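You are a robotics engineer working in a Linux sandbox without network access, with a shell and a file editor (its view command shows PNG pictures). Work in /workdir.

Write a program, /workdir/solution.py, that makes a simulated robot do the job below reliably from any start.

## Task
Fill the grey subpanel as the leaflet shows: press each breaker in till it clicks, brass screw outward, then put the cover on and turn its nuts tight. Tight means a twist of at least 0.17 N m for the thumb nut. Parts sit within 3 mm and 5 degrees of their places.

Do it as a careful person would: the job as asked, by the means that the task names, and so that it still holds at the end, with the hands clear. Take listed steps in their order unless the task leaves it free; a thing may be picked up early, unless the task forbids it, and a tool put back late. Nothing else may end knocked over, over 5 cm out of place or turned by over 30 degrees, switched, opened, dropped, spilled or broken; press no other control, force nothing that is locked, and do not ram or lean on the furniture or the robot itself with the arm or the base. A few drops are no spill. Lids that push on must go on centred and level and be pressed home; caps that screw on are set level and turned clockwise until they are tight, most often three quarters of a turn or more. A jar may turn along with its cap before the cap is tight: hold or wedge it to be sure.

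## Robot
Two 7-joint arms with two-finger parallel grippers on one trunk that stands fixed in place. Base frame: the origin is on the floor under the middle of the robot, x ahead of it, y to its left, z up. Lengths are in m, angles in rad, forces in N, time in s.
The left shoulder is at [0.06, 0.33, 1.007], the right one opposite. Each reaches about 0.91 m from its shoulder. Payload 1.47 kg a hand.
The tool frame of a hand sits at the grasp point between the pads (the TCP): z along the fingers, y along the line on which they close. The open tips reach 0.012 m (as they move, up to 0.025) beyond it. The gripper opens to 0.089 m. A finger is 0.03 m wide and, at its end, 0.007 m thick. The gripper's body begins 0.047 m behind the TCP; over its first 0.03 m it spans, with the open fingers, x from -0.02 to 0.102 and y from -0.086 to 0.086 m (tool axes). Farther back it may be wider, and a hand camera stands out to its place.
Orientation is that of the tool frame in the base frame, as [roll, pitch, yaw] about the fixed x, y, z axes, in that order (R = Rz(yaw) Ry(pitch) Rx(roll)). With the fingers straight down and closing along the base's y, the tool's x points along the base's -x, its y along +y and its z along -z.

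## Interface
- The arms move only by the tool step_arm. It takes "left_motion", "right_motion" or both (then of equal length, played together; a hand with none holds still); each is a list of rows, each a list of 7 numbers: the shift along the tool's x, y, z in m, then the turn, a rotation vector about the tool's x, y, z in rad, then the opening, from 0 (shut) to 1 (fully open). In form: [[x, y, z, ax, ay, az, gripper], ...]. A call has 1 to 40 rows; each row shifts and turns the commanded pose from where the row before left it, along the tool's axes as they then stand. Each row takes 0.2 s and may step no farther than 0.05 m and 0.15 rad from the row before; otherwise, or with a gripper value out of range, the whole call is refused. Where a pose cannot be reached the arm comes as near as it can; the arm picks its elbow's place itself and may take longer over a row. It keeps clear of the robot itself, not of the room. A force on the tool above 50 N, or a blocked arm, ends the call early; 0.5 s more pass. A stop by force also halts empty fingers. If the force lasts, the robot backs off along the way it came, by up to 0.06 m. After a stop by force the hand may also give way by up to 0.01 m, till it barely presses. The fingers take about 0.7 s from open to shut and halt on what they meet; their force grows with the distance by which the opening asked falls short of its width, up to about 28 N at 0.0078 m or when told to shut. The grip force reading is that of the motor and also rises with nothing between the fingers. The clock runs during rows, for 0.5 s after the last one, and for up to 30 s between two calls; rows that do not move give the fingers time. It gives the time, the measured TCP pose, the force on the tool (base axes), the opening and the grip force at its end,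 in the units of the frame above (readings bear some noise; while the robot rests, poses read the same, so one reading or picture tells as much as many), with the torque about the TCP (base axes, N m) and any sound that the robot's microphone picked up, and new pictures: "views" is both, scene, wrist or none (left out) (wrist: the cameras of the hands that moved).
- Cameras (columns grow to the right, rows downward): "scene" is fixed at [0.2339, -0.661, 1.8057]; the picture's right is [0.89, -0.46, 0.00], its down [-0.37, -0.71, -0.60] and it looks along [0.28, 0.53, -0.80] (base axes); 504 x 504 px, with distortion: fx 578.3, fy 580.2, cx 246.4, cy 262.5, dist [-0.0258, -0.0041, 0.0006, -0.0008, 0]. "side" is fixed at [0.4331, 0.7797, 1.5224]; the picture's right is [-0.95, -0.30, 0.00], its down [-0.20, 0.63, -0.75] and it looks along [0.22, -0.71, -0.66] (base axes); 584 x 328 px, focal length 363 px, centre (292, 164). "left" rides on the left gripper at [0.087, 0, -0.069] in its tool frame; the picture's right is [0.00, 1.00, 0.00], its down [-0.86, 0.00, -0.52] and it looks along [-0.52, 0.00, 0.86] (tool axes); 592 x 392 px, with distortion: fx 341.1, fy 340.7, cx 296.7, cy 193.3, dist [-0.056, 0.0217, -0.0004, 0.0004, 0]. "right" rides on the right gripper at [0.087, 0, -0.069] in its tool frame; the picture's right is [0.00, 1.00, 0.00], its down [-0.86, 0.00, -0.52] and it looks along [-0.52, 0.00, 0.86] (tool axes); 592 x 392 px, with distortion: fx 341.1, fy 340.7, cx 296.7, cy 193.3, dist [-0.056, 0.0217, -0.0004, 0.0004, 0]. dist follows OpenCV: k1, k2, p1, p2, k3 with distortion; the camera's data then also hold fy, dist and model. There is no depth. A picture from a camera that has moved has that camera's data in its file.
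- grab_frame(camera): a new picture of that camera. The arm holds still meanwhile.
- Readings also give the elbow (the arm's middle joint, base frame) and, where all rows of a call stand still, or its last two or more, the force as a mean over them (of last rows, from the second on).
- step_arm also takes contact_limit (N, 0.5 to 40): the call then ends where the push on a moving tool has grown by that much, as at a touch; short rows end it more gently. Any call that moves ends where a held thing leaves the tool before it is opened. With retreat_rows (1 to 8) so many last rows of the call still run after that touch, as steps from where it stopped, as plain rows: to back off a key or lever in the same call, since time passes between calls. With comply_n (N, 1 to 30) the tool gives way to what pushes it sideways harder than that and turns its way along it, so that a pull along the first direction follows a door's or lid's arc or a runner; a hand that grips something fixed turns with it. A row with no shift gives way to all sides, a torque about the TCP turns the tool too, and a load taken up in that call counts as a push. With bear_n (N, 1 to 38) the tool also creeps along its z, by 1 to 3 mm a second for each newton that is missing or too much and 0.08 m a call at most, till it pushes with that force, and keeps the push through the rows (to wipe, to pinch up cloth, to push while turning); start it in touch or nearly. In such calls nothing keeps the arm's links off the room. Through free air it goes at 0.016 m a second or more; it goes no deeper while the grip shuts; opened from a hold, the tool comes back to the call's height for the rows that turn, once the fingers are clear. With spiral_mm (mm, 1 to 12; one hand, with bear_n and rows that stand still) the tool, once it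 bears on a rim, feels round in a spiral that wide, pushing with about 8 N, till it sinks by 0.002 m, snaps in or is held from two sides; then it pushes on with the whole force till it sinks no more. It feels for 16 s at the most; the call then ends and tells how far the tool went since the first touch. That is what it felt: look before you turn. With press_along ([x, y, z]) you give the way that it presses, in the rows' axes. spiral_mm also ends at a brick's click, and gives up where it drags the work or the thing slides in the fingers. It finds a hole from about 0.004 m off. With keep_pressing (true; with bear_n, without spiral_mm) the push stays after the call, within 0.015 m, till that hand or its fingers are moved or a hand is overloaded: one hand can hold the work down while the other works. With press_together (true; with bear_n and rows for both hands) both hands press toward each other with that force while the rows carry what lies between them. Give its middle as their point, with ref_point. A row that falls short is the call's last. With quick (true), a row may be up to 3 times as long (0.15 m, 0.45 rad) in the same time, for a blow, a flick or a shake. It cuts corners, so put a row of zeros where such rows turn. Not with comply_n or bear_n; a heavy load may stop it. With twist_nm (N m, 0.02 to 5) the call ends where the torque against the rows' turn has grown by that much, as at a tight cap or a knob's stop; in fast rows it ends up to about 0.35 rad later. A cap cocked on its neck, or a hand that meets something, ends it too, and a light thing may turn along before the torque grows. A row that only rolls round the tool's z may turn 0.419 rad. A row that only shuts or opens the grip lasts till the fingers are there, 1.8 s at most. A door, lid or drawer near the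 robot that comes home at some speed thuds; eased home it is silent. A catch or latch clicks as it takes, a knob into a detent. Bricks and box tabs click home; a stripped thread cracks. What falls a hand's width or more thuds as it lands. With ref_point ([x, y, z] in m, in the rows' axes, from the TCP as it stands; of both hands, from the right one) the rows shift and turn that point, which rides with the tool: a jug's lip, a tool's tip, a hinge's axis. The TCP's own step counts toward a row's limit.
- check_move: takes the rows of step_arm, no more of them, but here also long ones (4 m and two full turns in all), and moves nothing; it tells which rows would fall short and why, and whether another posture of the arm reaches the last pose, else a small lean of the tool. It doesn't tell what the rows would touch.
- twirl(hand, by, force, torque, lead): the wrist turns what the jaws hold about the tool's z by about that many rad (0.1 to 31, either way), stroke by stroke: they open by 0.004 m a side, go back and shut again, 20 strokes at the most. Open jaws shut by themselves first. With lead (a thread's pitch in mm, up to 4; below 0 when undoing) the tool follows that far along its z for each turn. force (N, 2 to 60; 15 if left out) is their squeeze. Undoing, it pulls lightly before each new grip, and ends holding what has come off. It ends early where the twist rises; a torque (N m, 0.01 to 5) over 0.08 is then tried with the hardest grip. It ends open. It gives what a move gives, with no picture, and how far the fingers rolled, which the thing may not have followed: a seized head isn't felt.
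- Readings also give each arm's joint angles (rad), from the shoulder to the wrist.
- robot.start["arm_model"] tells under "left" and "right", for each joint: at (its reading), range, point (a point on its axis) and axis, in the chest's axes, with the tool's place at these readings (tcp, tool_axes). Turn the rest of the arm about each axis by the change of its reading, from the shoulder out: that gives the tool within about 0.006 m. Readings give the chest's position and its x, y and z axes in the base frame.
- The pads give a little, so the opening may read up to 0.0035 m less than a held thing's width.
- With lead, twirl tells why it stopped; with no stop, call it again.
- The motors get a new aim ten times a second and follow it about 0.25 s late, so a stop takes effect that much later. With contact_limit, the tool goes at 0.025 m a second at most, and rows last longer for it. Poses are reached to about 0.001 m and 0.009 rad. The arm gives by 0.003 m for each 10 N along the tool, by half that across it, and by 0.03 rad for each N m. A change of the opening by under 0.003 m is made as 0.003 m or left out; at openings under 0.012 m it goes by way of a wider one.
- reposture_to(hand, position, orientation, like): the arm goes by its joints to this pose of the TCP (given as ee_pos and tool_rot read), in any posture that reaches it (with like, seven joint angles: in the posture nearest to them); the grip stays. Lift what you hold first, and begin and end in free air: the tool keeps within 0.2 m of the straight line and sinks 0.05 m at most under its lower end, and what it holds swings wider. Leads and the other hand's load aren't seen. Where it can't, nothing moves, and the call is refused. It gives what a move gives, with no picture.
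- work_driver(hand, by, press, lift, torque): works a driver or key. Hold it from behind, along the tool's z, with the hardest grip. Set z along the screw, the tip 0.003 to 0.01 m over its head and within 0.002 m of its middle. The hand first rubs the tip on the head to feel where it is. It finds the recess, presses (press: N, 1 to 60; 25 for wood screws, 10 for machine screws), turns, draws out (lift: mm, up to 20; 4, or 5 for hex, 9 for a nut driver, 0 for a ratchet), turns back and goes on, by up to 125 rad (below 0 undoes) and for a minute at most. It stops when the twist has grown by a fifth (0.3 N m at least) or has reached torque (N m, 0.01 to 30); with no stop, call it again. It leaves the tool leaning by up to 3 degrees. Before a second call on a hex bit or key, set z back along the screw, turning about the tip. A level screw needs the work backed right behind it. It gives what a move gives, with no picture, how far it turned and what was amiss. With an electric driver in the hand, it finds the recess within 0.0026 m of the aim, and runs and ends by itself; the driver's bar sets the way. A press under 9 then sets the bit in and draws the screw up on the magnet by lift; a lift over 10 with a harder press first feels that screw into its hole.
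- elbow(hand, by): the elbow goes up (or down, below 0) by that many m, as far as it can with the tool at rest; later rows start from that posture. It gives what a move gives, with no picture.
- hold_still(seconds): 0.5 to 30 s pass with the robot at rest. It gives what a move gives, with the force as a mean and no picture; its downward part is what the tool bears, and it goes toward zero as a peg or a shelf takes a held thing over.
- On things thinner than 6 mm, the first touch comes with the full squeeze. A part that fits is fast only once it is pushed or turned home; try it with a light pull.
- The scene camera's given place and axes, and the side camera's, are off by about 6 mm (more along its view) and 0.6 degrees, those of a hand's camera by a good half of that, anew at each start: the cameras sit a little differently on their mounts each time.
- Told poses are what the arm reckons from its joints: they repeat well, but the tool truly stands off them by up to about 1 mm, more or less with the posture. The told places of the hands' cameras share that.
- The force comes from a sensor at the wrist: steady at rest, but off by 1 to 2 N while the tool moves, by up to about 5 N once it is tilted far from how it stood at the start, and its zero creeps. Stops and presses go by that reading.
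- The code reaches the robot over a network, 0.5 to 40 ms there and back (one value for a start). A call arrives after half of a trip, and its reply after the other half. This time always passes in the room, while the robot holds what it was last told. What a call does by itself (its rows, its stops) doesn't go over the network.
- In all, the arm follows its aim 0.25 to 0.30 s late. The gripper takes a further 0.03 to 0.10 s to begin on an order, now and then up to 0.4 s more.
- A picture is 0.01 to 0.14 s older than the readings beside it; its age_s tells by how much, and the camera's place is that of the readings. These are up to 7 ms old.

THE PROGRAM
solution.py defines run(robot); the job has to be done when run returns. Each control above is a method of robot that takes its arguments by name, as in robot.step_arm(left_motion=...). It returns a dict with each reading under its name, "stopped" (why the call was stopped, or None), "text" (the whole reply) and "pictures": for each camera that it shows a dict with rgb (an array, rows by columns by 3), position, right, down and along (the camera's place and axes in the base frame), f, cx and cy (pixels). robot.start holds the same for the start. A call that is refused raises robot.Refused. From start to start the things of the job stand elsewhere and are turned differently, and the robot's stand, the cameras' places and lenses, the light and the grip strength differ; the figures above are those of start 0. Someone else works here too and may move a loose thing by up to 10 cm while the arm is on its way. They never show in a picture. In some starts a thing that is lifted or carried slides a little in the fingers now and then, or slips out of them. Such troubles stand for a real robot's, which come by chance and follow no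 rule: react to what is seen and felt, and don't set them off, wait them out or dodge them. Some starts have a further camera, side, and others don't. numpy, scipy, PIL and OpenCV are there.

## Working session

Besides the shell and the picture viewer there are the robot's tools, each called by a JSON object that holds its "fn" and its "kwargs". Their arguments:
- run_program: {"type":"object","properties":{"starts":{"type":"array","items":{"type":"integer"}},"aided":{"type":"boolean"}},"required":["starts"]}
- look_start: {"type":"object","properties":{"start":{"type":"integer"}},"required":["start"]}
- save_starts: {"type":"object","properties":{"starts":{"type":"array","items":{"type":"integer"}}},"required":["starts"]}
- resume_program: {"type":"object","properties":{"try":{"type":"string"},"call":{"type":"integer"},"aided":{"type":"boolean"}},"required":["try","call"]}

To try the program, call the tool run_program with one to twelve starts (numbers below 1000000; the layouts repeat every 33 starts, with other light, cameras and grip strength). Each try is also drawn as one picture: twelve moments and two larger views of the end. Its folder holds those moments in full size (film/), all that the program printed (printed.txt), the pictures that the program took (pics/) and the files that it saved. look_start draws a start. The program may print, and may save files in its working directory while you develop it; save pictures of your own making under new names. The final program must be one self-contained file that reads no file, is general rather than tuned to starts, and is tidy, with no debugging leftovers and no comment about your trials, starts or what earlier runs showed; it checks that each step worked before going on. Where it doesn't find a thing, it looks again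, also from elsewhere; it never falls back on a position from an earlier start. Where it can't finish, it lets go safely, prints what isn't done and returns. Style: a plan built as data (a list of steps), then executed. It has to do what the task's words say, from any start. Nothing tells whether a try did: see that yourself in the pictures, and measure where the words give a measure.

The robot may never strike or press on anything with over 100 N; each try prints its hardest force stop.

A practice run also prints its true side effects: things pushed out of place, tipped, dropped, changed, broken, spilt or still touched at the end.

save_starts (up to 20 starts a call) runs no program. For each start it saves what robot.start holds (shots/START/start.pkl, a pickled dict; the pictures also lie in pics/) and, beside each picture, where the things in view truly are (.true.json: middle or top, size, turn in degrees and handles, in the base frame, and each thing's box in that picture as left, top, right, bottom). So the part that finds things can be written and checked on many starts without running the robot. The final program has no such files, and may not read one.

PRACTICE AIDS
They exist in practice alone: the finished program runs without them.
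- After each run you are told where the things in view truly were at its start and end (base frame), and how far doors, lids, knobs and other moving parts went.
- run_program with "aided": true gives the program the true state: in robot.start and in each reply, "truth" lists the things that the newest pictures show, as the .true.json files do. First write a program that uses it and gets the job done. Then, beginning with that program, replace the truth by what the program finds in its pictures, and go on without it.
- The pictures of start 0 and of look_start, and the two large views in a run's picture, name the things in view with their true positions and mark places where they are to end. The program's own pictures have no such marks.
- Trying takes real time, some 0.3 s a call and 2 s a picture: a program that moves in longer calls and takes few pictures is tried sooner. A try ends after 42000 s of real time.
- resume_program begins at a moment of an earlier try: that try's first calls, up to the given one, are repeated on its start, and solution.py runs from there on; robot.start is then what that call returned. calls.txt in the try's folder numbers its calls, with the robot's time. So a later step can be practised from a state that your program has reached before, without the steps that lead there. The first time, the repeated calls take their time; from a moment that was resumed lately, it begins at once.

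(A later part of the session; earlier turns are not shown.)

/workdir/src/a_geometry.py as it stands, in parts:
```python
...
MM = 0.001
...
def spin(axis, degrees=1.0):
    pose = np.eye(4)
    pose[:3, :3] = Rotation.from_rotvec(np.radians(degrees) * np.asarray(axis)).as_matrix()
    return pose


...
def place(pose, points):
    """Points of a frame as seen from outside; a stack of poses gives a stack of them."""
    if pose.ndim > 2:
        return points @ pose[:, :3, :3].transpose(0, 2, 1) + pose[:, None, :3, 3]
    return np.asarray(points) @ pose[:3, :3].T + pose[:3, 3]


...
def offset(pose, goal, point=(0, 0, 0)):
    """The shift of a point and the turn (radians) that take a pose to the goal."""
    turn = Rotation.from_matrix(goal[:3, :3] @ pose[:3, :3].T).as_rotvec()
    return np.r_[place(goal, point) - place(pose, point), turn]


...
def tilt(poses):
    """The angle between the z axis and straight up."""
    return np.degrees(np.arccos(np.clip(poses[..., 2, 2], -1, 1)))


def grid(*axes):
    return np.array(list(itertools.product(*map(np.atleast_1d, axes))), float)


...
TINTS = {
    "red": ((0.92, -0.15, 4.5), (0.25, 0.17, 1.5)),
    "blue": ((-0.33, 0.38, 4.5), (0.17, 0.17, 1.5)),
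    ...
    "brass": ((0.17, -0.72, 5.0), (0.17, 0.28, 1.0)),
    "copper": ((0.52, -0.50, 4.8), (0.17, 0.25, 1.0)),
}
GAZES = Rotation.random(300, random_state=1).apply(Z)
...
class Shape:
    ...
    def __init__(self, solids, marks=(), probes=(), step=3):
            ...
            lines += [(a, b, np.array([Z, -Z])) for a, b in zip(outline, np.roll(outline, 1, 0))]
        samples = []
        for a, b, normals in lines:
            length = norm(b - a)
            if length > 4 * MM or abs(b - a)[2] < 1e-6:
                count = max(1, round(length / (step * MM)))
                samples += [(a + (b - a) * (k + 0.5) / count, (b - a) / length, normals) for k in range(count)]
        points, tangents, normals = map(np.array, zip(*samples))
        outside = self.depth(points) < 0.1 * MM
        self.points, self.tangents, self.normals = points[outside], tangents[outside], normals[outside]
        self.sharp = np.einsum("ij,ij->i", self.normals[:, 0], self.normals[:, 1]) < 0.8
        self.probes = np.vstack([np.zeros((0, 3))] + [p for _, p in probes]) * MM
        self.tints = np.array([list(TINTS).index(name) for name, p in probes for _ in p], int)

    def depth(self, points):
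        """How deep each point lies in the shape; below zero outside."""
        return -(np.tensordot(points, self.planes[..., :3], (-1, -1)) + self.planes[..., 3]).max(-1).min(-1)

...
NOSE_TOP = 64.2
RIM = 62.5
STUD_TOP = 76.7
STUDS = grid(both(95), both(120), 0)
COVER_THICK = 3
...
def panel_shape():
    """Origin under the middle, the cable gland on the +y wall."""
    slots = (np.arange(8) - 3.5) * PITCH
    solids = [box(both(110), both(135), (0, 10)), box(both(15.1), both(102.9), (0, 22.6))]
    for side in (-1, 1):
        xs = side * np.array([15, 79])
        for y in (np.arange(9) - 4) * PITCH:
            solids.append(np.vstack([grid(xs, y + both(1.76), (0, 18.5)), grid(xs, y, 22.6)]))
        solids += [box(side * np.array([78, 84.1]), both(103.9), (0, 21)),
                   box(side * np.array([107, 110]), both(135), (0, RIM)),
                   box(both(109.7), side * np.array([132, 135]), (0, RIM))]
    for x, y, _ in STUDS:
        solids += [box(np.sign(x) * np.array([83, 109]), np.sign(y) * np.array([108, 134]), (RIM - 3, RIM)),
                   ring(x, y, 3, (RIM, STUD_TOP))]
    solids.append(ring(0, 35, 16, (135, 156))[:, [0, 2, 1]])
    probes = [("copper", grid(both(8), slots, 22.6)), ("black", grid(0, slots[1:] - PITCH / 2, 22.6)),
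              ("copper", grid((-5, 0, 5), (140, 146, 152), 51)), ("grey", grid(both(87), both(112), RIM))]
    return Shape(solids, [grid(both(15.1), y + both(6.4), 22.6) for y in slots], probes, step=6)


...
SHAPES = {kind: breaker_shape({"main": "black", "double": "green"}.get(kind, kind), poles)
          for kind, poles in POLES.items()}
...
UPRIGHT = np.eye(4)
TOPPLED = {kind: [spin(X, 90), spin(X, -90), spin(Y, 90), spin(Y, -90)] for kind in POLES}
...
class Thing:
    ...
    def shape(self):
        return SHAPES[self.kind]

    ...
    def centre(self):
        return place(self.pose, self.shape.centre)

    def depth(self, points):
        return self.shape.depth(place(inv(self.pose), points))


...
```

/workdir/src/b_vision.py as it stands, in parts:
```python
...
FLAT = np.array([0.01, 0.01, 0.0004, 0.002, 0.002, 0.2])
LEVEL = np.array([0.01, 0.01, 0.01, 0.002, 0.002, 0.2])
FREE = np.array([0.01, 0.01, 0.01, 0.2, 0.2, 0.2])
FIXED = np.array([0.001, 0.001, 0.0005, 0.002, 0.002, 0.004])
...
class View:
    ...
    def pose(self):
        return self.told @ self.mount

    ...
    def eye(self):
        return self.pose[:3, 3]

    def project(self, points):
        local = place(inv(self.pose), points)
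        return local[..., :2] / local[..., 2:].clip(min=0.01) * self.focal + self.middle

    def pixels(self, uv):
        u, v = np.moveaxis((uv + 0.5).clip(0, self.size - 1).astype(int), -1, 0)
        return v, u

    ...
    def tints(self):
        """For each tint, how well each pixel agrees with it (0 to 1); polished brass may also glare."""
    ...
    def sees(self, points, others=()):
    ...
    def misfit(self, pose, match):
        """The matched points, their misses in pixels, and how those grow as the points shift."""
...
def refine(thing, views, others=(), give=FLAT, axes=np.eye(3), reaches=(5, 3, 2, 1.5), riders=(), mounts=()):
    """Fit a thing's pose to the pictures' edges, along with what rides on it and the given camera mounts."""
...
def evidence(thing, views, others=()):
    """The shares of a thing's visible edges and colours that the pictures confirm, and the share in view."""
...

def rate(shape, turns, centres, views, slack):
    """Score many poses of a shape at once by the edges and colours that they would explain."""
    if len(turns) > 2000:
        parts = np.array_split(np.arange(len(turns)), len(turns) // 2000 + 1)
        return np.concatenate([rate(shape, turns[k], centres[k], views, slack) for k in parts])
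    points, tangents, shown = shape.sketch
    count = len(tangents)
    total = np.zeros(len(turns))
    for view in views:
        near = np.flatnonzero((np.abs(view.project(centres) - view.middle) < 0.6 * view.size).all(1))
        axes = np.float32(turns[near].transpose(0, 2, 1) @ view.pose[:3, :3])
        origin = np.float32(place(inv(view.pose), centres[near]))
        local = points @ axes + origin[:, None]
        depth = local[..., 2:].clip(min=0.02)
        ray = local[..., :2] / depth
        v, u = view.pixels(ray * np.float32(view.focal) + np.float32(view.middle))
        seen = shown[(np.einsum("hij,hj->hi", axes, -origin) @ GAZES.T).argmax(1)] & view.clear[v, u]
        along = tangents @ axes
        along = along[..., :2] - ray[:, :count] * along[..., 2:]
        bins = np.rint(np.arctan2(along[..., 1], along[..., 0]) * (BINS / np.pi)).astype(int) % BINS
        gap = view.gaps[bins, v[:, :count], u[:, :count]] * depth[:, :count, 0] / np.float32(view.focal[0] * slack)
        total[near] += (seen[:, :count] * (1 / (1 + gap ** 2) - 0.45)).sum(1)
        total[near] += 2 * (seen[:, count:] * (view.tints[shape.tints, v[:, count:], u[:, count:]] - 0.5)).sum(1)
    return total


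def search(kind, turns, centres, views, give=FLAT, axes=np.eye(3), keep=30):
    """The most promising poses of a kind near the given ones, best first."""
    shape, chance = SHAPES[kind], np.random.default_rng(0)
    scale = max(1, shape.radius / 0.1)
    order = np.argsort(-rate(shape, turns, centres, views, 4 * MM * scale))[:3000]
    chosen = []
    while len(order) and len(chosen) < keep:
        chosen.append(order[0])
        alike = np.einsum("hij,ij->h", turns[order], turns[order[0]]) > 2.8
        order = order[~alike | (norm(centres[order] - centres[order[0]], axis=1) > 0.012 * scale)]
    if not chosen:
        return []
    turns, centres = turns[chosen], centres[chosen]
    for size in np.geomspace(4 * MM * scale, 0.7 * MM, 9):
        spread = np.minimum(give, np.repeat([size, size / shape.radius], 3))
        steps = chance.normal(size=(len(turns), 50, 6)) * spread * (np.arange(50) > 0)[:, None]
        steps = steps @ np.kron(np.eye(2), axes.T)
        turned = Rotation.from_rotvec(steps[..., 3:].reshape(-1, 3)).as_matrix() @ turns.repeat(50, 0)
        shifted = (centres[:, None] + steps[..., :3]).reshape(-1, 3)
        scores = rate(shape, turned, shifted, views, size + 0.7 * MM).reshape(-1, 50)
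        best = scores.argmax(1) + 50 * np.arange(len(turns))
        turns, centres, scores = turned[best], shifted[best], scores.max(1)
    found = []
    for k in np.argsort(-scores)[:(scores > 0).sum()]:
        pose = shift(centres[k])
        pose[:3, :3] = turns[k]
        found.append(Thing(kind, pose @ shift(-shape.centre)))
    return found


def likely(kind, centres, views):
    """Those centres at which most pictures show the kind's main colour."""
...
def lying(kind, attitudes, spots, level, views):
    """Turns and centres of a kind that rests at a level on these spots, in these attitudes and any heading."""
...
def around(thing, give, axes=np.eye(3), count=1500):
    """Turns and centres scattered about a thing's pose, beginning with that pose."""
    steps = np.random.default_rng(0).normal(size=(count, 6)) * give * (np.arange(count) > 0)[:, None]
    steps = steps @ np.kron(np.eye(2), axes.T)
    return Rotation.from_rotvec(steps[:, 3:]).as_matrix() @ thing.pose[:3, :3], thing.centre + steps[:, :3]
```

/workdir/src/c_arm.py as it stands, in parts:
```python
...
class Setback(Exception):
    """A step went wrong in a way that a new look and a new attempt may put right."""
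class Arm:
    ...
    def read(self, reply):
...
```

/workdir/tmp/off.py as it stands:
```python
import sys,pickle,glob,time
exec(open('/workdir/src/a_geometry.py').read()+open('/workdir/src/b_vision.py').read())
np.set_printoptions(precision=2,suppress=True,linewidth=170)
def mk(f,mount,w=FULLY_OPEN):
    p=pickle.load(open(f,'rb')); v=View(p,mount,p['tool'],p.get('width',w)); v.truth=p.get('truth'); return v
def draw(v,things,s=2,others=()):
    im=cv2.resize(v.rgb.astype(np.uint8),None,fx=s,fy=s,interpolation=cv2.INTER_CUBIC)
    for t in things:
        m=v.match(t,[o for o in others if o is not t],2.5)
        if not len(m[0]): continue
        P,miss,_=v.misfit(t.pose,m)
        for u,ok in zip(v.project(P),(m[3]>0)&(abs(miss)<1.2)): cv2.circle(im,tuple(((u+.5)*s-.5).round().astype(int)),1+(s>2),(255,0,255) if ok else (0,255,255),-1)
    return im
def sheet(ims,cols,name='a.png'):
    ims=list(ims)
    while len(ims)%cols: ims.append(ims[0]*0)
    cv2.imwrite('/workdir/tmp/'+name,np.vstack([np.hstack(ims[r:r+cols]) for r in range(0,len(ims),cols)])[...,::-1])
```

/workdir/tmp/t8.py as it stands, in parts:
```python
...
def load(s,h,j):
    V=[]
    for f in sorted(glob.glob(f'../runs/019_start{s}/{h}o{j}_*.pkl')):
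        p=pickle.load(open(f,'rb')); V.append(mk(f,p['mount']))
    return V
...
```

```bash
cd /workdir; python - <<'EOF'
s=open('src/a_geometry.py').read()
old=s[s.index('    "red": (('):s.index('    "copper":')]
s=s.replace(old,'''    "red": ((0.82, -0.13, 4.5), (0.27, 0.16, 1.5)),
    "blue": ((-0.30, 0.36, 4.5), (0.17, 0.17, 1.5)),
    "green": ((-0.43, -0.39, 4.4), (0.16, 0.16, 1.5)),
    "white": ((0.04, -0.09, 5.35), (0.10, 0.13, 0.65)),
    "black": ((0.05, -0.07, 3.9), (0.09, 0.13, 0.6)),
    "grey": ((0.02, -0.05, 5.1), (0.09, 0.13, 0.6)),
    "brass": ((0.16, -0.68, 4.8), (0.17, 0.30, 1.0)),
''')
open('src/a_geometry.py','w').write(s)
s=open('src/b_vision.py').read()
s=s.replace("spread = np.minimum(give, np.repeat([size, size / shape.radius], 3))","spread = np.repeat([size, size / shape.radius], 3) * (give >= 0.01)")
s=s.replace("normal(size=(count, 6)) * give * (np.arange(count) > 0)[:, None]","normal(size=(count, 6)) * give * (give >= 0.01) * np.linspace(0, 1, count)[:, None]")
s=s.replace('''    steps = np.random.default_rng(0).normal(size=(count, 6)) * give * (give >= 0.01) * np.linspace(0, 1, count)[:, None]
''','''    spread = give * (give >= 0.01) * np.linspace(0, 1, count)[:, None]
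    steps = np.random.default_rng(0).normal(size=(count, 6)) * spread
''')
s=s.replace('''    if len(turns) > 2000:''','''    if len(turns) > 2000:''')
open('src/b_vision.py','w').write(s)
EOF
cat > src/c_scene.py <<'EOF'
# ---------------------------------------------------------------- what is where

BENCH_HEIGHT = 0.74
BENCH = grid(np.arange(0.48, 0.9, 0.008), np.arange(-0.55, 0.55, 0.008))
BATTENS = 0.014
FOUND, FOLLOWED, GONE = 0.6, 0.5, 0.42


class Scene:
    """The panel and the parts, as far as the pictures have shown them."""

    def __init__(self, stock):
        self.stock, self.things, self.lost = stock, [], {}
        self.level = BENCH_HEIGHT
        self.panel = self.datum = self.cover_rest = self.worktop = None

    def others(self, thing):
        return [other for other in self.things if other is not thing]

    def loose(self, kind=None):
        return [thing for thing in self.things if not thing.fitted and kind in (None, thing.kind)]

    def missing(self):
        return self.stock - Counter(thing.kind for thing in self.things)

    def forget(self, thing):
        if thing in self.things:
            self.things.remove(thing)
            self.lost[thing.kind] = thing

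    def on_panel(self, thing):
        return (np.abs(place(inv(self.panel.pose), thing.centre)[:2]) < PANEL_HALF).all()

    def trust(self, thing, views, others):
        edges, colours, seen = evidence(thing, views, others)
        return min(edges, colours + 0.25) if seen > 0.1 else 0

    def find_panel(self, views):
        guesses = lying("panel", [UPRIGHT], BENCH[::3], self.level, views)
        found = [refine(thing, views, give=LEVEL) for thing in search("panel", *guesses, views, LEVEL, keep=10)[:3]]
        if not found:
            raise Setback("the panel is not to be seen")
        twins = [Thing("panel", found[0].pose @ spin(Z, turn), fitted=True) for turn in (0, 180)]
        self.panel = max(twins, key=lambda twin: evidence(twin, views)[1])

    def calibrate(self, views):
        """Fit one camera's mount and the panel together. The panel then gives the bench's height."""
        refine(self.panel, views, give=LEVEL, reaches=(14, 12, 10, 8, 7, 6, 5, 4, 3, 2, 1.5), mounts=[views[0].mount])
        if evidence(self.panel, views)[0] < 0.7:
            raise Setback("the pictures of the panel do not agree")
        self.things = [self.panel]
        self.datum, self.level = self.panel.pose, self.panel.pose[2, 3]

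    def sight_panel(self, view):
        """Take the panel and what is fitted to it as this view shows them, which cancels the arm's own error."""
        back = self.datum @ inv(self.panel.pose)
        riders = [thing for thing in self.others(self.panel) if thing.fitted]
        for thing in (self.panel, *riders):
            thing.pose = back @ thing.pose
        refine(self.panel, [view], self.loose(), FIXED, reaches=(4, 2.5, 1.5), riders=riders)

    def follow(self, thing, views, give=FLAT, axes=np.eye(3)):
        """Fit a thing anew near where it was. Tells whether it is still there."""
        others = self.others(thing)
        found = search(thing.kind, *around(thing, give, axes), views, give, axes, keep=6)[:2]
        found = [refine(guess, views, others, give, axes) for guess in [Thing(thing.kind, thing.pose), *found]]
        best = max(found, key=lambda guess: fit_score(guess, views, others))
        there = self.trust(best, views, others) > FOLLOWED and not crowded(best, others)
        if there:
            thing.pose = best.pose
        return there

    def review(self, views):
        """Bring the loose things in view up to date, and forget those that are gone."""
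        for thing in self.loose():
            edges, _, seen = evidence(thing, views, self.others(thing))
            if seen > 0.2 and edges < 0.65 and not self.follow(thing, views) and edges < GONE + 0.1 * (len(views) > 1):
                self.forget(thing)

    def guesses(self, kind, spots, views):
        """Where to look for a kind: upright, about where it was lost, toppled, and at last in any pose."""
        level, give = (self.level + BATTENS, LEVEL) if kind == "cover" else (self.level, FLAT)
        yield lambda: (lying(kind, [UPRIGHT], spots[::3 if kind == "cover" else 1], level, views), give)
        if kind in self.lost:
            spread = np.repeat([0.25 * SHAPES[kind].radius + 0.01, 0.35], 3)
            yield lambda: (around(self.lost[kind], spread, count=20000), FREE)
        if TOPPLED[kind]:
            yield lambda: (lying(kind, TOPPLED[kind], spots, level, views), FLAT)
            yield lambda: (tumbled(kind, spots, level, views, self.others(self.panel)), FREE)

    def discover(self, views, spots):
        """Look for the missing things over these spots."""
        plans = {kind: list(self.guesses(kind, spots, views)) for kind in self.missing()}
        for tier, kind in itertools.product(range(4), plans):
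            if self.missing()[kind] and tier < len(plans[kind]):
                (turns, centres), give = plans[kind][tier]()
                free = ~inside(centres, self.others(self.panel))
                for guess in search(kind, turns[free], centres[free], views, give)[:4 * self.missing()[kind] + 2]:
                    if self.missing()[kind] and not crowded(guess, self.things):
                        self.admit(guess, views, give)

    def admit(self, guess, views, give):
        """Take a guess, or the same turned end for end, among the known things if the pictures bear it out."""
        twins = [refine(Thing(guess.kind, guess.pose @ spin(Z, turn)), views, self.things, give) for turn in (0, 180)]
        best = max(twins, key=lambda twin: fit_score(twin, views, self.things))
        if self.trust(best, views, self.things) > FOUND:
            self.things.append(best)


def inside(points, things):
    within = np.zeros(len(points), bool)
    for thing in things:
        near = norm(points - thing.centre, axis=1) < thing.shape.radius
        within[near] |= thing.depth(points[near]) > -2 * MM
    return within


def crowded(thing, others):
    return inside(thing.centre[None], [other for other in others if other.kind != "panel"])[0]


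def tumbled(kind, spots, level, views, others, count=250000):
    """Turns and centres of a kind in any pose, wherever its colour shows above these spots."""
    centres = np.vstack([np.c_[spots, np.full(len(spots), level + z)] for z in np.arange(0.008, 0.14, 0.008)])
    centres = likely(kind, centres, views)
    centres = centres[~inside(centres, others)]
    count = min(count, 600 * len(centres))
    if not count:
        return np.zeros((0, 3, 3)), centres
    return Rotation.random(count, random_state=0).as_matrix(), np.resize(centres, (count, 3))


EOF
python - <<'EOF'
s=open('/workdir/src/b_vision.py').read()
s=s.replace('''def rate(shape, turns''','''def fit_score(thing, views, others):
    """How much of the pictures a thing's pose explains; for choosing among poses of one thing."""
    total = 0
    probes = place(thing.pose, thing.shape.probes)
    for view in views:
        match = view.match(thing, others, 2.5)
        total += ((match[3] > 0) / (1 + view.misfit(thing.pose, match)[1] ** 2) - 0.45).sum()
        seen = view.sees(probes, [thing, *others])
        total += 4 * (view.tints[(thing.shape.tints[seen], *view.pixels(view.project(probes[seen])))] - 0.5).sum()
    return total


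def rate(shape, turns''')
open('/workdir/src/b_vision.py','w').write(s)
s=open('/workdir/src/a_geometry.py').read()
s=s.replace("RIM = 62.5\n","RIM = 62.5\nPANEL_HALF = np.array([0.110, 0.135])\n")
open('/workdir/src/a_geometry.py','w').write(s)
EOF
git init -q . 2>/dev/null; mv src/c_arm.py src/d_arm.py
sed -i "s#open('/workdir/src/b_vision.py').read())#open('/workdir/src/b_vision.py').read()+open('/workdir/src/c_scene.py').read()+'class Setback(Exception): pass')#" tmp/off.py
cd tmp; cat > t15.py <<'EOF'
from off import *
STOCK=Counter(main=1,double=2,red=4,blue=4,white=2,cover=1,nut=4)
for s in map(int,sys.argv[1:]):
    t0=time.time(); M={h:np.eye(4) for h in 'lr'}; W={h:[mk(f'../runs/018_start{s}/{h}{i}.pkl',M[h]) for i in range(9)] for h in 'lr'}
    S=Scene(STOCK); S.find_panel(W['l'][2:4]); t1=time.time(); p0=S.panel.pose
    for h in 'lr': S.calibrate(W[h][2:])
    t2=time.time(); V=W['l'][:4]+W['r'][:4]; S.discover(V,BENCH); t3=time.time()
    T=[Thing(*t) for t in pickle.load(open(f'w{s}.pkl','rb'))[0]]
    err=[min([np.abs(offset(t.pose,q.pose)*[1000,1000,1000,57,57,57*(t.kind!='nut')]).max() for q in S.things if q.kind==t.kind],default=99) for t in T]
    tr=[S.trust(t,V,S.others(t)) for t in S.things]
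    print(s,'t',round(t1-t0),round(t2-t1),round(t3-t2),'p0',offset(p0,S.panel.pose)*[1000,1000,1000,57,57,57],'missing',dict(S.missing()),'err',max(err).round(2),'trust',min(tr).round(2),flush=True)
    pickle.dump([(t.kind,t.pose) for t in S.things],open(f'things{s}.pkl','wb'))
EOF
export OMP_NUM_THREADS=1 OPENBLAS_NUM_THREADS=1; python t15.py 200 201 202 203 204 & python t15.py 205 206 207 208 209; wait
```

```text
205 t 6 9 82 p0 [ -2.19   2.93 -10.02  -0.09   0.29  -0.59] missing {'blue': 1} err 179.07 trust 0.64
200 t 6 8 87 p0 [-1.43  1.98 -0.34  0.08 -0.13 -1.19] missing {'blue': 1} err 179.07 trust 0.73
201 t 5 8 87 p0 [-1.27 -5.41  3.64  0.01 -0.35  0.09] missing {'nut': 1} err 179.07 trust 0.62
206 t 5 9 151 p0 [ 1.25 -5.35  4.79 -0.38 -0.2  -0.06] missing {'main': 1, 'blue': 1} err 179.07 trust 0.74Traceback (most recent call last):
  File "/workdir/tmp/t15.py", line 6, in <module>
    for h in 'lr': S.calibrate(W[h][2:])
                   ~~~~~~~~~~~^^^^^^^^^^
  File "<string>", line 616, in calibrate
off.Setback: the pictures of the panel do not agree
Traceback (most recent call last):
  File "/workdir/tmp/t15.py", line 11, in <module>
    print(s,'t',round(t1-t0),round(t2-t1),round(t3-t2),'p0',offset(p0,S.panel.pose)*[1000,1000,1000,57,57,57],'missing',dict(S.missing()),'err',max(err).round(2),'trust',min(tr).round(2),flush=True)
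                                                                                                                                                                          ^^^^^^^^^^^^^
AttributeError: 'int' object has no attribute 'round'
```

```bash
cd /workdir/tmp; cat > t16.py <<'EOF'
from off import *
for s in (200,205,201,206):
    T,M=pickle.load(open(f'w{s}.pkl','rb')); T=[Thing(*t) for t in T]; Q=[Thing(*t) for t in pickle.load(open(f'things{s}.pkl','rb'))]
    for t in T:
        e=min([np.abs(offset(t.pose,q.pose)*[1000,1000,1000,57,57,57*(t.kind!='nut')]).max() for q in Q if q.kind==t.kind],default=99)
        if e>3: print(s,t.kind,t.pose[:3,3],e, [ (q.pose[:3,3],q.pose[:2,0]) for q in Q if q.kind==t.kind and norm(q.centre-t.centre)<0.03],t.pose[:2,0])
EOF
python t16.py
```

```text
200 blue [ 0.56 -0.31  0.74] 119.65358011630495 [] [-0.93  0.36]
200 nut [ 0.53 -0.01  0.74] 49.044264601621634 [] [1.   0.05]
200 panel [ 0.72 -0.02  0.74] 179.0704874542199 [(array([ 0.72, -0.02,  0.74]), array([-1.,  0.]))] [ 1. -0.]
205 blue [ 0.66 -0.47  0.74] 165.0658479160203 [] [-1.    0.03]
205 nut [ 0.54 -0.    0.74] 68.0118099726714 [] [1.   0.03]
205 panel [ 0.72 -0.02  0.74] 179.06623342427872 [(array([ 0.72, -0.02,  0.74]), array([-1.,  0.]))] [ 1. -0.]
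201 blue [ 0.57 -0.31  0.74] 59.23184647298734 [(array([ 0.61, -0.3 ,  0.74]), array([-0.5 ,  0.11]))] [-1.    0.05]
201 nut [0.55 0.01 0.74] 64.34728484075366 [] [ 1.   -0.04]
201 panel [ 0.71 -0.02  0.74] 179.0689302844853 [(array([ 0.71, -0.02,  0.74]), array([-1.,  0.]))] [ 1. -0.]
206 main [0.56 0.29 0.74] 99 [] [-1.    0.02]
206 blue [ 0.65 -0.47  0.74] 151.85873906445846 [] [-0.99 -0.12]
206 nut [0.57 0.   0.74] 59.76768806530611 [] [1.   0.02]
206 panel [ 0.71 -0.02  0.74] 179.06869988183118 [(array([ 0.71, -0.02,  0.74]), array([-1.,  0.]))] [ 1. -0.]
```

```bash
cd /workdir/tmp; cat > t17.py <<'EOF'
from off import *
ims=[]
for s in (200,206,207):
    T,M=pickle.load(open(f'w{s}.pkl','rb')); T=[Thing(*t) for t in T]; p=T[-1]
    for h,i in (('l',0),('l',2),('l',3),('r',0)):
        v=mk(f'../runs/018_start{s}/{h}{i}.pkl',M[h]); P=place(p.pose,grid((-5,0,5),(140,146,152),51)*MM); k=v.sees(P,[p]); L=np.log(v.rgb[v.pixels(v.project(P[k]))]+8)
        if k.any(): print(s,h,i,np.median(np.c_[L[:,0]-L[:,1],L[:,2]-L[:,1],L.mean(1)],0))
        ims.append(draw(v,T,1,T))
sheet(ims,4)
EOF
python t17.py
```

```text
200 l 0 [ 0.63 -0.74  4.81]
200 l 2 [ 0.65 -0.53  4.74]
200 l 3 [ 0.57 -0.48  5.  ]
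206 l 0 [ 0.77 -0.81  4.62]
206 l 2 [ 0.74 -0.6   4.33]
206 l 3 [ 0.61 -0.52  4.97]
207 l 0 [ 0.65 -0.64  4.77]
207 l 2 [ 0.72 -0.6   4.5 ]
207 l 3 [ 0.54 -0.4   4.97]
```

View /workdir/tmp/a.png

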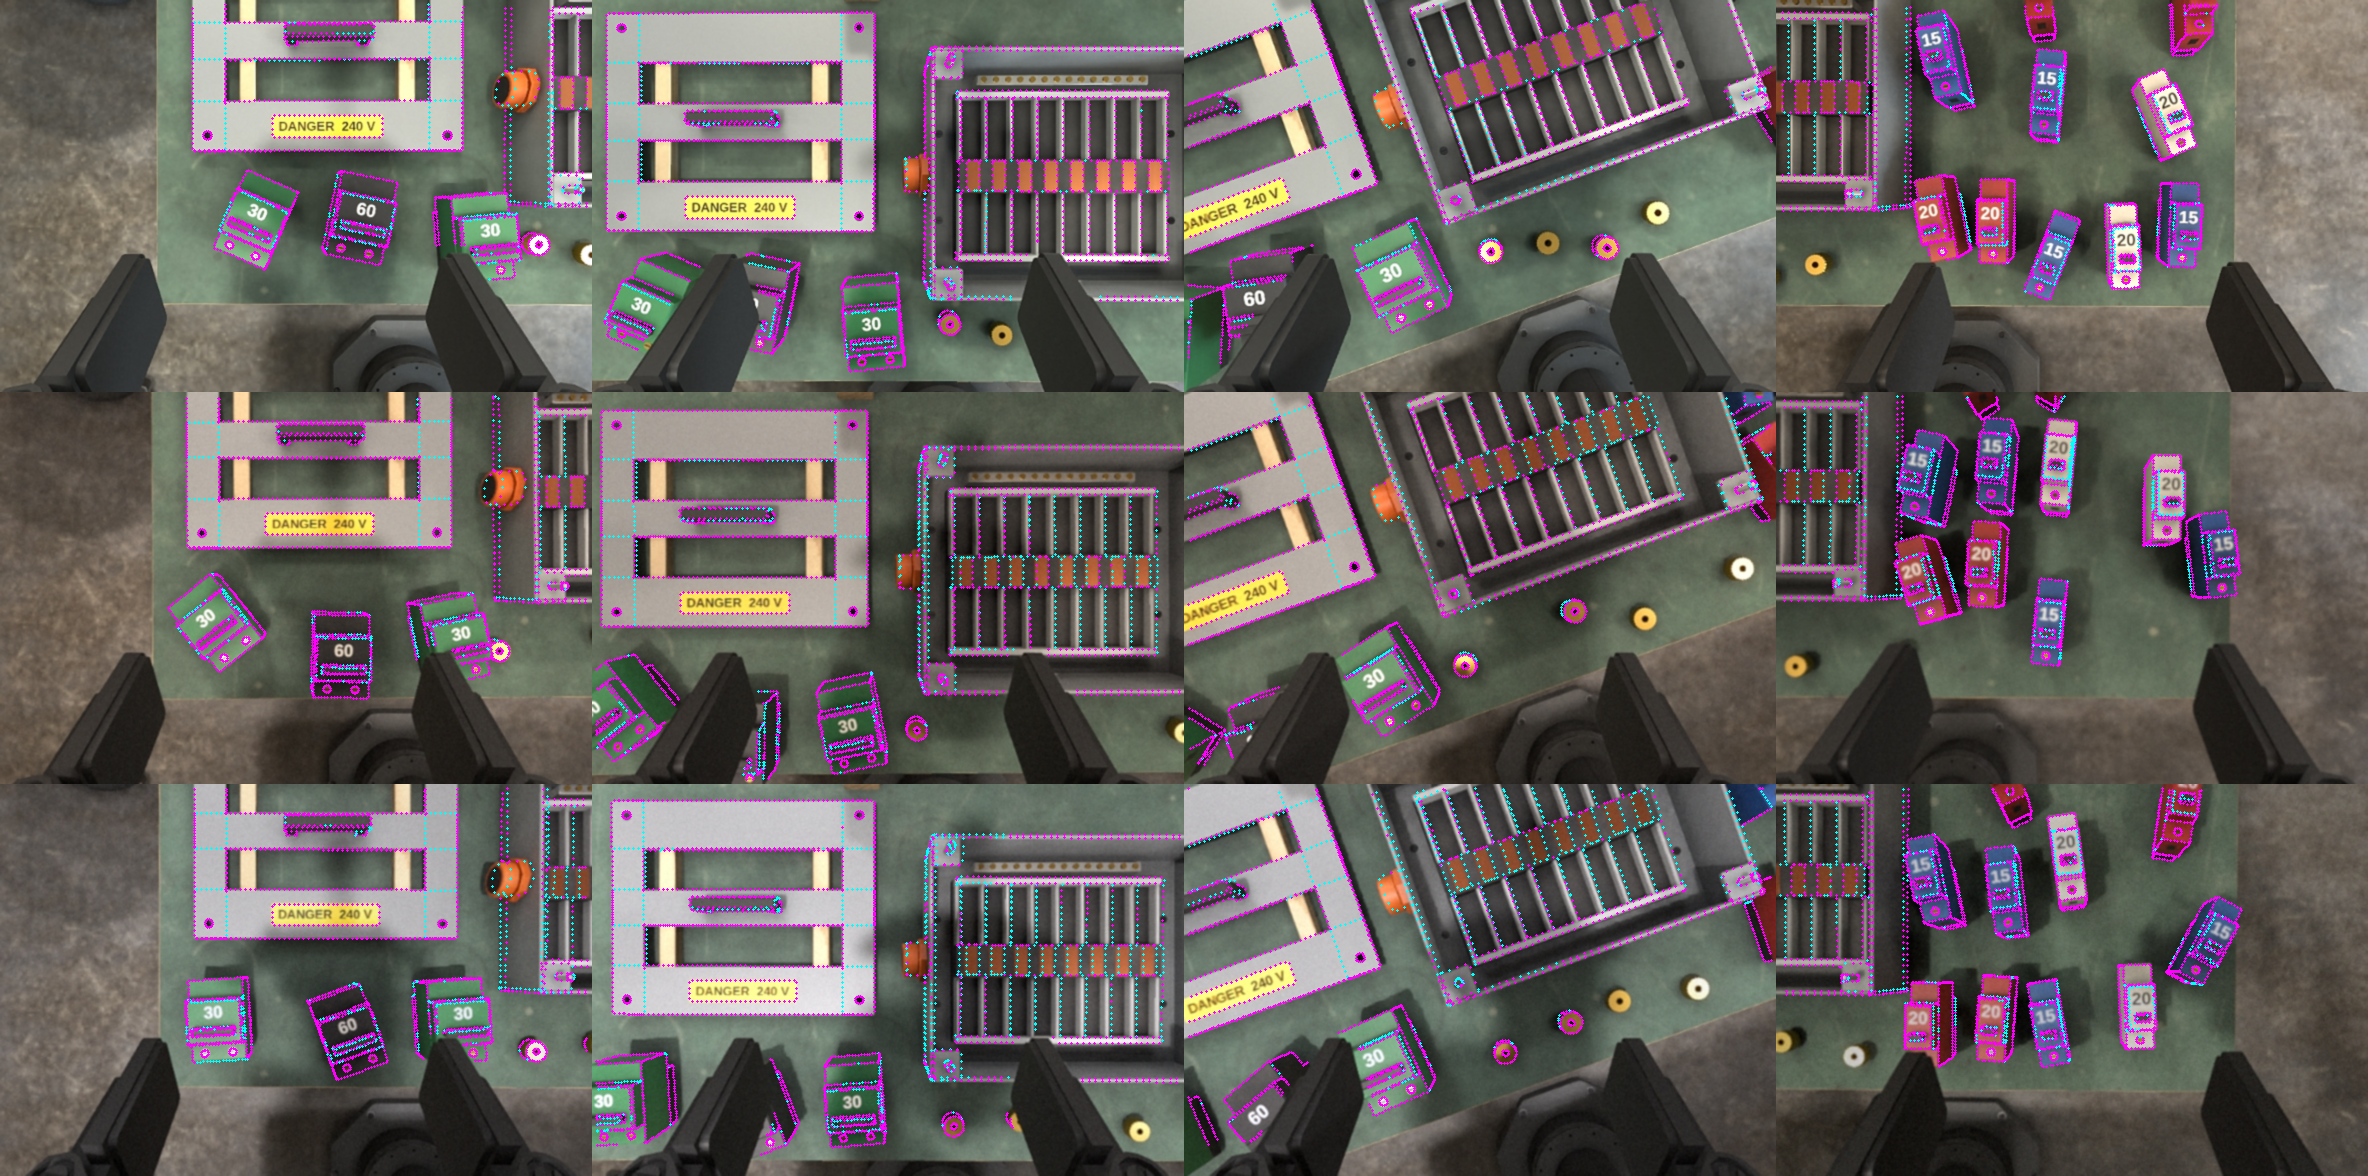

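```bash
cd /workdir; python - <<'EOF'
s=open('src/a_geometry.py').read()
s=s.replace('''    "copper": ((0.52, -0.50, 4.8), (0.17, 0.25, 1.0)),
''','''    "copper": ((0.55, -0.50, 4.8), (0.17, 0.25, 1.0)),
    "orange": ((0.70, -0.65, 4.8), (0.25, 0.30, 1.2)),
''').replace('("copper", grid((-5, 0, 5), (140, 146, 152), 51))','("orange", grid((-5, 0, 5), (144, 147, 150, 153), 51))')
s=s.replace('''        outside = self.depth(points) < 0.1 * MM
        self.points, self.tangents, self.normals = points[outside], tangents[outside], normals[outside]
''','''        seam = (normals[..., 2].max(1) > 0.99) & (self.depth(points + 0.3 * MM * (normals.sum(1) - 2 * Z)) > 0)
        real = (self.depth(points) < 0.1 * MM) & ~(seam & (np.abs(normals[..., 2]).min(1) < 0.01))
        self.points, self.tangents, self.normals = points[real], tangents[real], normals[real]
''')
open('src/a_geometry.py','w').write(s)
s=open('src/c_scene.py').read()
s=s.replace("key=lambda twin: evidence(twin, views)[1])","key=lambda twin: fit_score(twin, views, ()))")
old=s[s.index("        plans = {kind"):s.index("    def admit(")]
s=s.replace(old,'''        plans = {kind: list(self.guesses(kind, spots, views)) for kind in self.missing()}
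        for tier, kind in itertools.product(range(4), plans):
            wanted = None
            while tier < len(plans[kind]) and self.missing()[kind] not in (0, wanted):
                wanted = self.missing()[kind]
                (turns, centres), give = plans[kind][tier]()
                free = ~inside(centres, self.others(self.panel), 6 * MM)
                for guess in search(kind, turns[free], centres[free], views, give)[:4 * wanted + 2]:
                    if self.missing()[kind] and not crowded(guess, self.things):
                        self.admit(guess, views, give)

''')
s=s.replace("def inside(points, things):","def inside(points, things, margin=2 * MM):").replace("> -2 * MM\n","> -margin\n")
s=s.replace('''        if evidence(self.panel, views)[0] < 0.7:''','''        print(evidence(self.panel, views), offset(np.eye(4), self.panel.pose)*[1000,1000,1000,57,57,57],offset(np.eye(4), views[0].mount)*[1000,1000,1000,57,57,57])
        if evidence(self.panel, views)[0] < 0.6:''')
open('src/c_scene.py','w').write(s)
EOF
cd tmp; sed -i 's/max(err).round(2)/round(max(err),2)/' t15.py
export OMP_NUM_THREADS=1 OPENBLAS_NUM_THREADS=1; (python t15.py 200 201 202 203 204 >o1.txt & python t15.py 205 206 207 208 209 >o2.txt; wait); cat o1.txt o2.txt | sed 's/np.float64//g' | cut -c1-200
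```

```text
((0.6543095458758109), (0.5994116618471631), 1.7959387483355527) [714.55 -96.6  739.38   0.08  -0.02   0.01] [ 1.08  1.99  2.84  0.15 -0.31  0.11]
((0.6274198667089813), (0.5736943775577767), 2.0978695073235687) [714.86 -96.7  738.8    0.11  -0.01  -0.15] [-3.8  -1.36 -0.83 -0.01  0.33  0.03]
200 t 5 8 48 p0 [-1.14  0.3  -4.6   0.01  0.03 -0.34] missing {} err 76.1 trust 0.58
((0.8465883752044002), (0.843768710418353), 2.239347536617843) [715.94 -19.57 739.82  -0.02   0.18  -0.03] [ 2.07 -1.63 -1.26 -0.26  0.48 -0.21]
((0.8982169390787519), (0.7568760060003675), 2.2403462050599203) [714.4  -20.72 740.58  -0.04   0.05  -0.06] [ 0.16 -0.83 -6.71 -0.14 -0.37 -0.18]
201 t 5 9 42 p0 [-1.36 -5.35  3.8   0.04 -0.36  0.08] missing {} err 0.49 trust 0.63
((0.8548689138576779), (0.9395225627355307), 2.133155792276964) [715.   -19.84 740.96   0.15  -0.1    0.16] [-1.78  2.09  5.31  0.04  0.   -0.2 ]
((0.8757819481680071), (0.9631337098453356), 2.2350199733688414) [714.78 -19.96 738.27   0.21   0.07  -0.15] [ 2.09  1.26 -5.07  0.25  0.12 -0.27]
202 t 5 8 54 p0 [-1.42  2.67 -6.9   0.34  0.29 -0.05] missing {} err 50.47 trust 0.64
((0.7904901243599122), (0.7920658140794776), 2.275299600532623) [714.31 -22.02 741.34   0.06   0.26  -0.04] [ 1.81 -1.31 -4.17 -0.35 -0.15 -0.09]
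((0.887660862982589), (0.7526094446311126), 2.198735019973369) [715.82 -19.55 739.21   0.03   0.01  -0.04] [ 2.05  1.23 -0.19 -0.05 -0.08 -0.26]
203 t 5 8 122 p0 [ 0.7   2.07  1.78  0.23 -0.1   0.07] missing {} err 117.13 trust 0.6
((0.8450790726239829), (0.83033134628404), 2.168109187749667) [714.42 -20.27 739.64  -0.     0.15  -0.1 ] [-4.25 -1.57  5.69  0.03  0.11 -0.03]
((0.8485818847209515), (0.6453745598728592), 2.1830892143808254) [715.65 -19.57 740.71  -0.03   0.07  -0.17] [ 1.44 -2.83  0.09 -0.51  0.27  0.68]
204 t 5 8 38 p0 [ 3.37  3.44 -5.5  -0.38  0.33 -0.11] missing {} err 0.43 trust 0.74
((0.8821606475716065), (0.8841792425330804), 2.1384820239680424) [714.93 -20.34 740.27  -0.    -0.    -0.06] [-0.91 -0.71  8.75 -0.29 -0.49  0.56]
((0.8441328413284133), (0.7310741517741607), 2.2553262316910785) [715.48 -20.14 740.94  -0.11   0.28  -0.05] [-0.61 -1.76 -6.87 -0.22 -0.09  0.38]
205 t 5 8 45 p0 [ -2.19   2.94 -10.    -0.08   0.3   -0.6 ] missing {} err 0.85 trust 0.77
((0.8850421660008877), (0.9494498861687524), 2.25) [715.28 -19.91 739.93   0.03   0.09  -0.05] [ 2.74 -1.78 -3.69  0.08  0.2   0.04]
((0.8622276772015955), (0.9476173182600709), 2.1697736351531294) [714.63 -21.01 740.22  -0.12   0.1   -0.07] [3.24 2.79 2.64 0.26 0.14 0.02]
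206 t 6 9 107 p0 [ 1.27 -5.35  4.78 -0.38 -0.19 -0.05] missing {} err 309.38 trust 0.63
((0.8692173407041024), (0.888520608971438), 2.288282290279627) [715.82 -19.15 740.54   0.14   0.14   0.18] [-1.01 -1.47 -7.58 -0.23  0.07 -0.12]
((0.857969249505252), (0.8772341149270267), 2.186750998668442) [716.46 -21.15 740.52  -0.09   0.03  -0.12] [-0.19 -4.64  0.4  -0.38 -0.05  0.22]
207 t 5 8 109 p0 [ 1.06 -1.13  7.78 -0.05  0.07 -0.18] missing {'main': 1} err 99 trust 0.65
((0.6839298004129387), (0.5778682380306478), 1.9347536617842875) [714.61 -70.37 740.59   0.19   0.14  -0.03] [-4.    4.06  3.47 -0.1   0.37  0.3 ]
((0.6860411899313501), (0.48455176459316124), 2.1820905459387485) [715.14 -71.19 739.88   0.07   0.18  -0.16] [-2.12  2.06  0.93 -0.35 -0.1   0.11]
208 t 4 8 57 p0 [-4.7   4.53  2.75  0.13  0.17 -0.46] missing {} err 57.83 trust 0.62
((0.8536834427425237), (0.9147250720365779), 2.2819573901464714) [714.77 -19.09 738.8    0.2   -0.11   0.09] [ 0.92 -0.35 -4.16 -0.17 -0.54  0.01]
((0.8568433662773285), (0.8021156628926595), 2.2230359520639147) [713.75 -21.73 741.16   0.    -0.02  -0.27] [-2.55  2.57 -4.02  0.23  0.08 -0.17]
209 t 5 8 41 p0 [-1.49 -0.36  5.33  0.04  0.23 -0.38] missing {} err 1.18 trust 0.66
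```

```bash
cd /workdir; ls src; cd tmp; cat > t16.py <<'EOF'
from off import *
for s in (202,203,206,207):
    T,M=pickle.load(open(f'w{s}.pkl','rb')); T=[Thing(*t) for t in T]; Q=[Thing(*t) for t in pickle.load(open(f'things{s}.pkl','rb'))]
    V=[mk(f'../runs/018_start{s}/{h}{i}.pkl',M[h]) for h in 'lr' for i in range(4)]
    for t in T:
        e=min([np.abs(offset(t.pose,q.pose)*[1000,1000,1000,57,57,57*(t.kind!='nut')]).max() for q in Q if q.kind==t.kind],default=99)
        if e>3: print(s,'not found',t.kind,t.pose[:3,3]*1000,np.array(evidence(t,V,[o for o in T if o is not t])),[round(rate(t.shape,t.pose[None,:3,:3],t.centre[None],V,k)[0]) for k in(.004,.001)])
    for q in Q:
        e=np.array(evidence(q,V,[o for o in Q if o is not q]))
        if min(e[0],e[1]+.25)<0.7: print(s,'weak',q.kind,q.pose[:3,3]*1000,round(tilt(q.pose)),e)
EOF
python t16.py; sed -n '/^def rate/,/^def lying/p' ../src/b_vision.py | head -80
```

```text
a_geometry.py
b_vision.py
c_scene.py
d_arm.py
202 not found nut [554.46   2.55 740.23] [0.9  0.73 0.59] [46, 29]
202 weak nut [677.78 315.25 765.6 ] 75 [0.63 0.76 1.37]
203 not found white [ 588.57 -363.83  739.53] [0.86 0.87 1.32] [142, 84]
203 not found nut [543.28   7.16 740.05] [0.65 0.74 0.59] [37, 11]
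203 weak panel [715.82 -19.55 739.21] 0 [0.69 0.82 1.68]
203 weak white [660.78 -72.04 751.53] 90 [0.6  0.71 2.15]
203 weak nut [691.6  306.18 772.16] 102 [0.62 0.74 1.27]
206 not found main [556.11 285.12 740.41] [0.79 0.92 0.84] [101, 62]
206 weak main [659.76 -24.26 761.3 ] 151 [0.63 0.89 0.9 ]
207 not found main [569.05 284.03 740.8 ] [0.88 0.87 0.88] [116, 81]
207 not found nut [550.02  15.97 739.81] [0.86 0.52 0.69] [41, 18]
207 weak panel [716.46 -21.15 740.52] 0 [0.67 0.92 1.78]
207 weak nut [673.45 307.31 759.11] 81 [0.64 0.8  1.08]
def rate(shape, turns, centres, views, slack):
    """Score many poses of a shape at once by the edges and colours that they would explain."""
    if len(turns) > 2000:
        parts = np.array_split(np.arange(len(turns)), len(turns) // 2000 + 1)
        return np.concatenate([rate(shape, turns[k], centres[k], views, slack) for k in parts])
    points, tangents, shown = shape.sketch
    count = len(tangents)
    total = np.zeros(len(turns))
    for view in views:
        near = np.flatnonzero((np.abs(view.project(centres) - view.middle) < 0.6 * view.size).all(1))
        axes = np.float32(turns[near].transpose(0, 2, 1) @ view.pose[:3, :3])
        origin = np.float32(place(inv(view.pose), centres[near]))
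        local = points @ axes + origin[:, None]
        depth = local[..., 2:].clip(min=0.02)
        ray = local[..., :2] / depth
        v, u = view.pixels(ray * np.float32(view.focal) + np.float32(view.middle))
        seen = shown[(np.einsum("hij,hj->hi", axes, -origin) @ GAZES.T).argmax(1)] & view.clear[v, u]
        along = tangents @ axes
        along = along[..., :2] - ray[:, :count] * along[..., 2:]
        bins = np.rint(np.arctan2(along[..., 1], along[..., 0]) * (BINS / np.pi)).astype(int) % BINS
        gap = view.gaps[bins, v[:, :count], u[:, :count]] * depth[:, :count, 0] / np.float32(view.focal[0] * slack)
        total[near] += (seen[:, :count] * (1 / (1 + gap ** 2) - 0.45)).sum(1)
        total[near] += 2 * (seen[:, count:] * (view.tints[shape.tints, v[:, count:], u[:, count:]] - 0.5)).sum(1)
    return total


def search(kind, turns, centres, views, give=FLAT, axes=np.eye(3), keep=30):
    """The most promising poses of a kind near the given ones, best first."""
    shape, chance = SHAPES[kind], np.random.default_rng(0)
    scale = max(1, shape.radius / 0.1)
    order = np.argsort(-rate(shape, turns, centres, views, 4 * MM * scale))[:3000]
    chosen = []
    while len(order) and len(chosen) < keep:
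        chosen.append(order[0])
        alike = np.einsum("hij,ij->h", turns[order], turns[order[0]]) > 2.8
        order = order[~alike | (norm(centres[order] - centres[order[0]], axis=1) > 0.012 * scale)]
    if not chosen:
        return []
    turns, centres = turns[chosen], centres[chosen]
    for size in np.geomspace(4 * MM * scale, 0.7 * MM, 9):
        spread = np.repeat([size, size / shape.radius], 3) * (give >= 0.01)
        steps = chance.normal(size=(len(turns), 50, 6)) * spread * (np.arange(50) > 0)[:, None]
        steps = steps @ np.kron(np.eye(2), axes.T)
        turned = Rotation.from_rotvec(steps[..., 3:].reshape(-1, 3)).as_matrix() @ turns.repeat(50, 0)
        shifted = (centres[:, None] + steps[..., :3]).reshape(-1, 3)
        scores = rate(shape, turned, shifted, views, size + 0.7 * MM).reshape(-1, 50)
        best = scores.argmax(1) + 50 * np.arange(len(turns))
        turns, centres, scores = turned[best], shifted[best], scores.max(1)
    found = []
    for k in np.argsort(-scores)[:(scores > 0).sum()]:
        pose = shift(centres[k])
        pose[:3, :3] = turns[k]
        found.append(Thing(kind, pose @ shift(-shape.centre)))
    return found


def likely(kind, centres, views):
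    """Those centres at which most pictures show the kind's main colour."""
    tint = np.bincount(SHAPES[kind].tints).argmax()
    votes = np.zeros(len(centres))
    for view in views:
        at = view.pixels(view.project(centres))
        near = cv2.dilate(cv2.blur(np.float32(view.tints[tint]), (5, 5)), np.ones((9, 9)))
        votes += view.clear[at] * (near[at] - 0.4)
    return centres[votes > 0]


def lying(kind, attitudes, spots, level, views):
```

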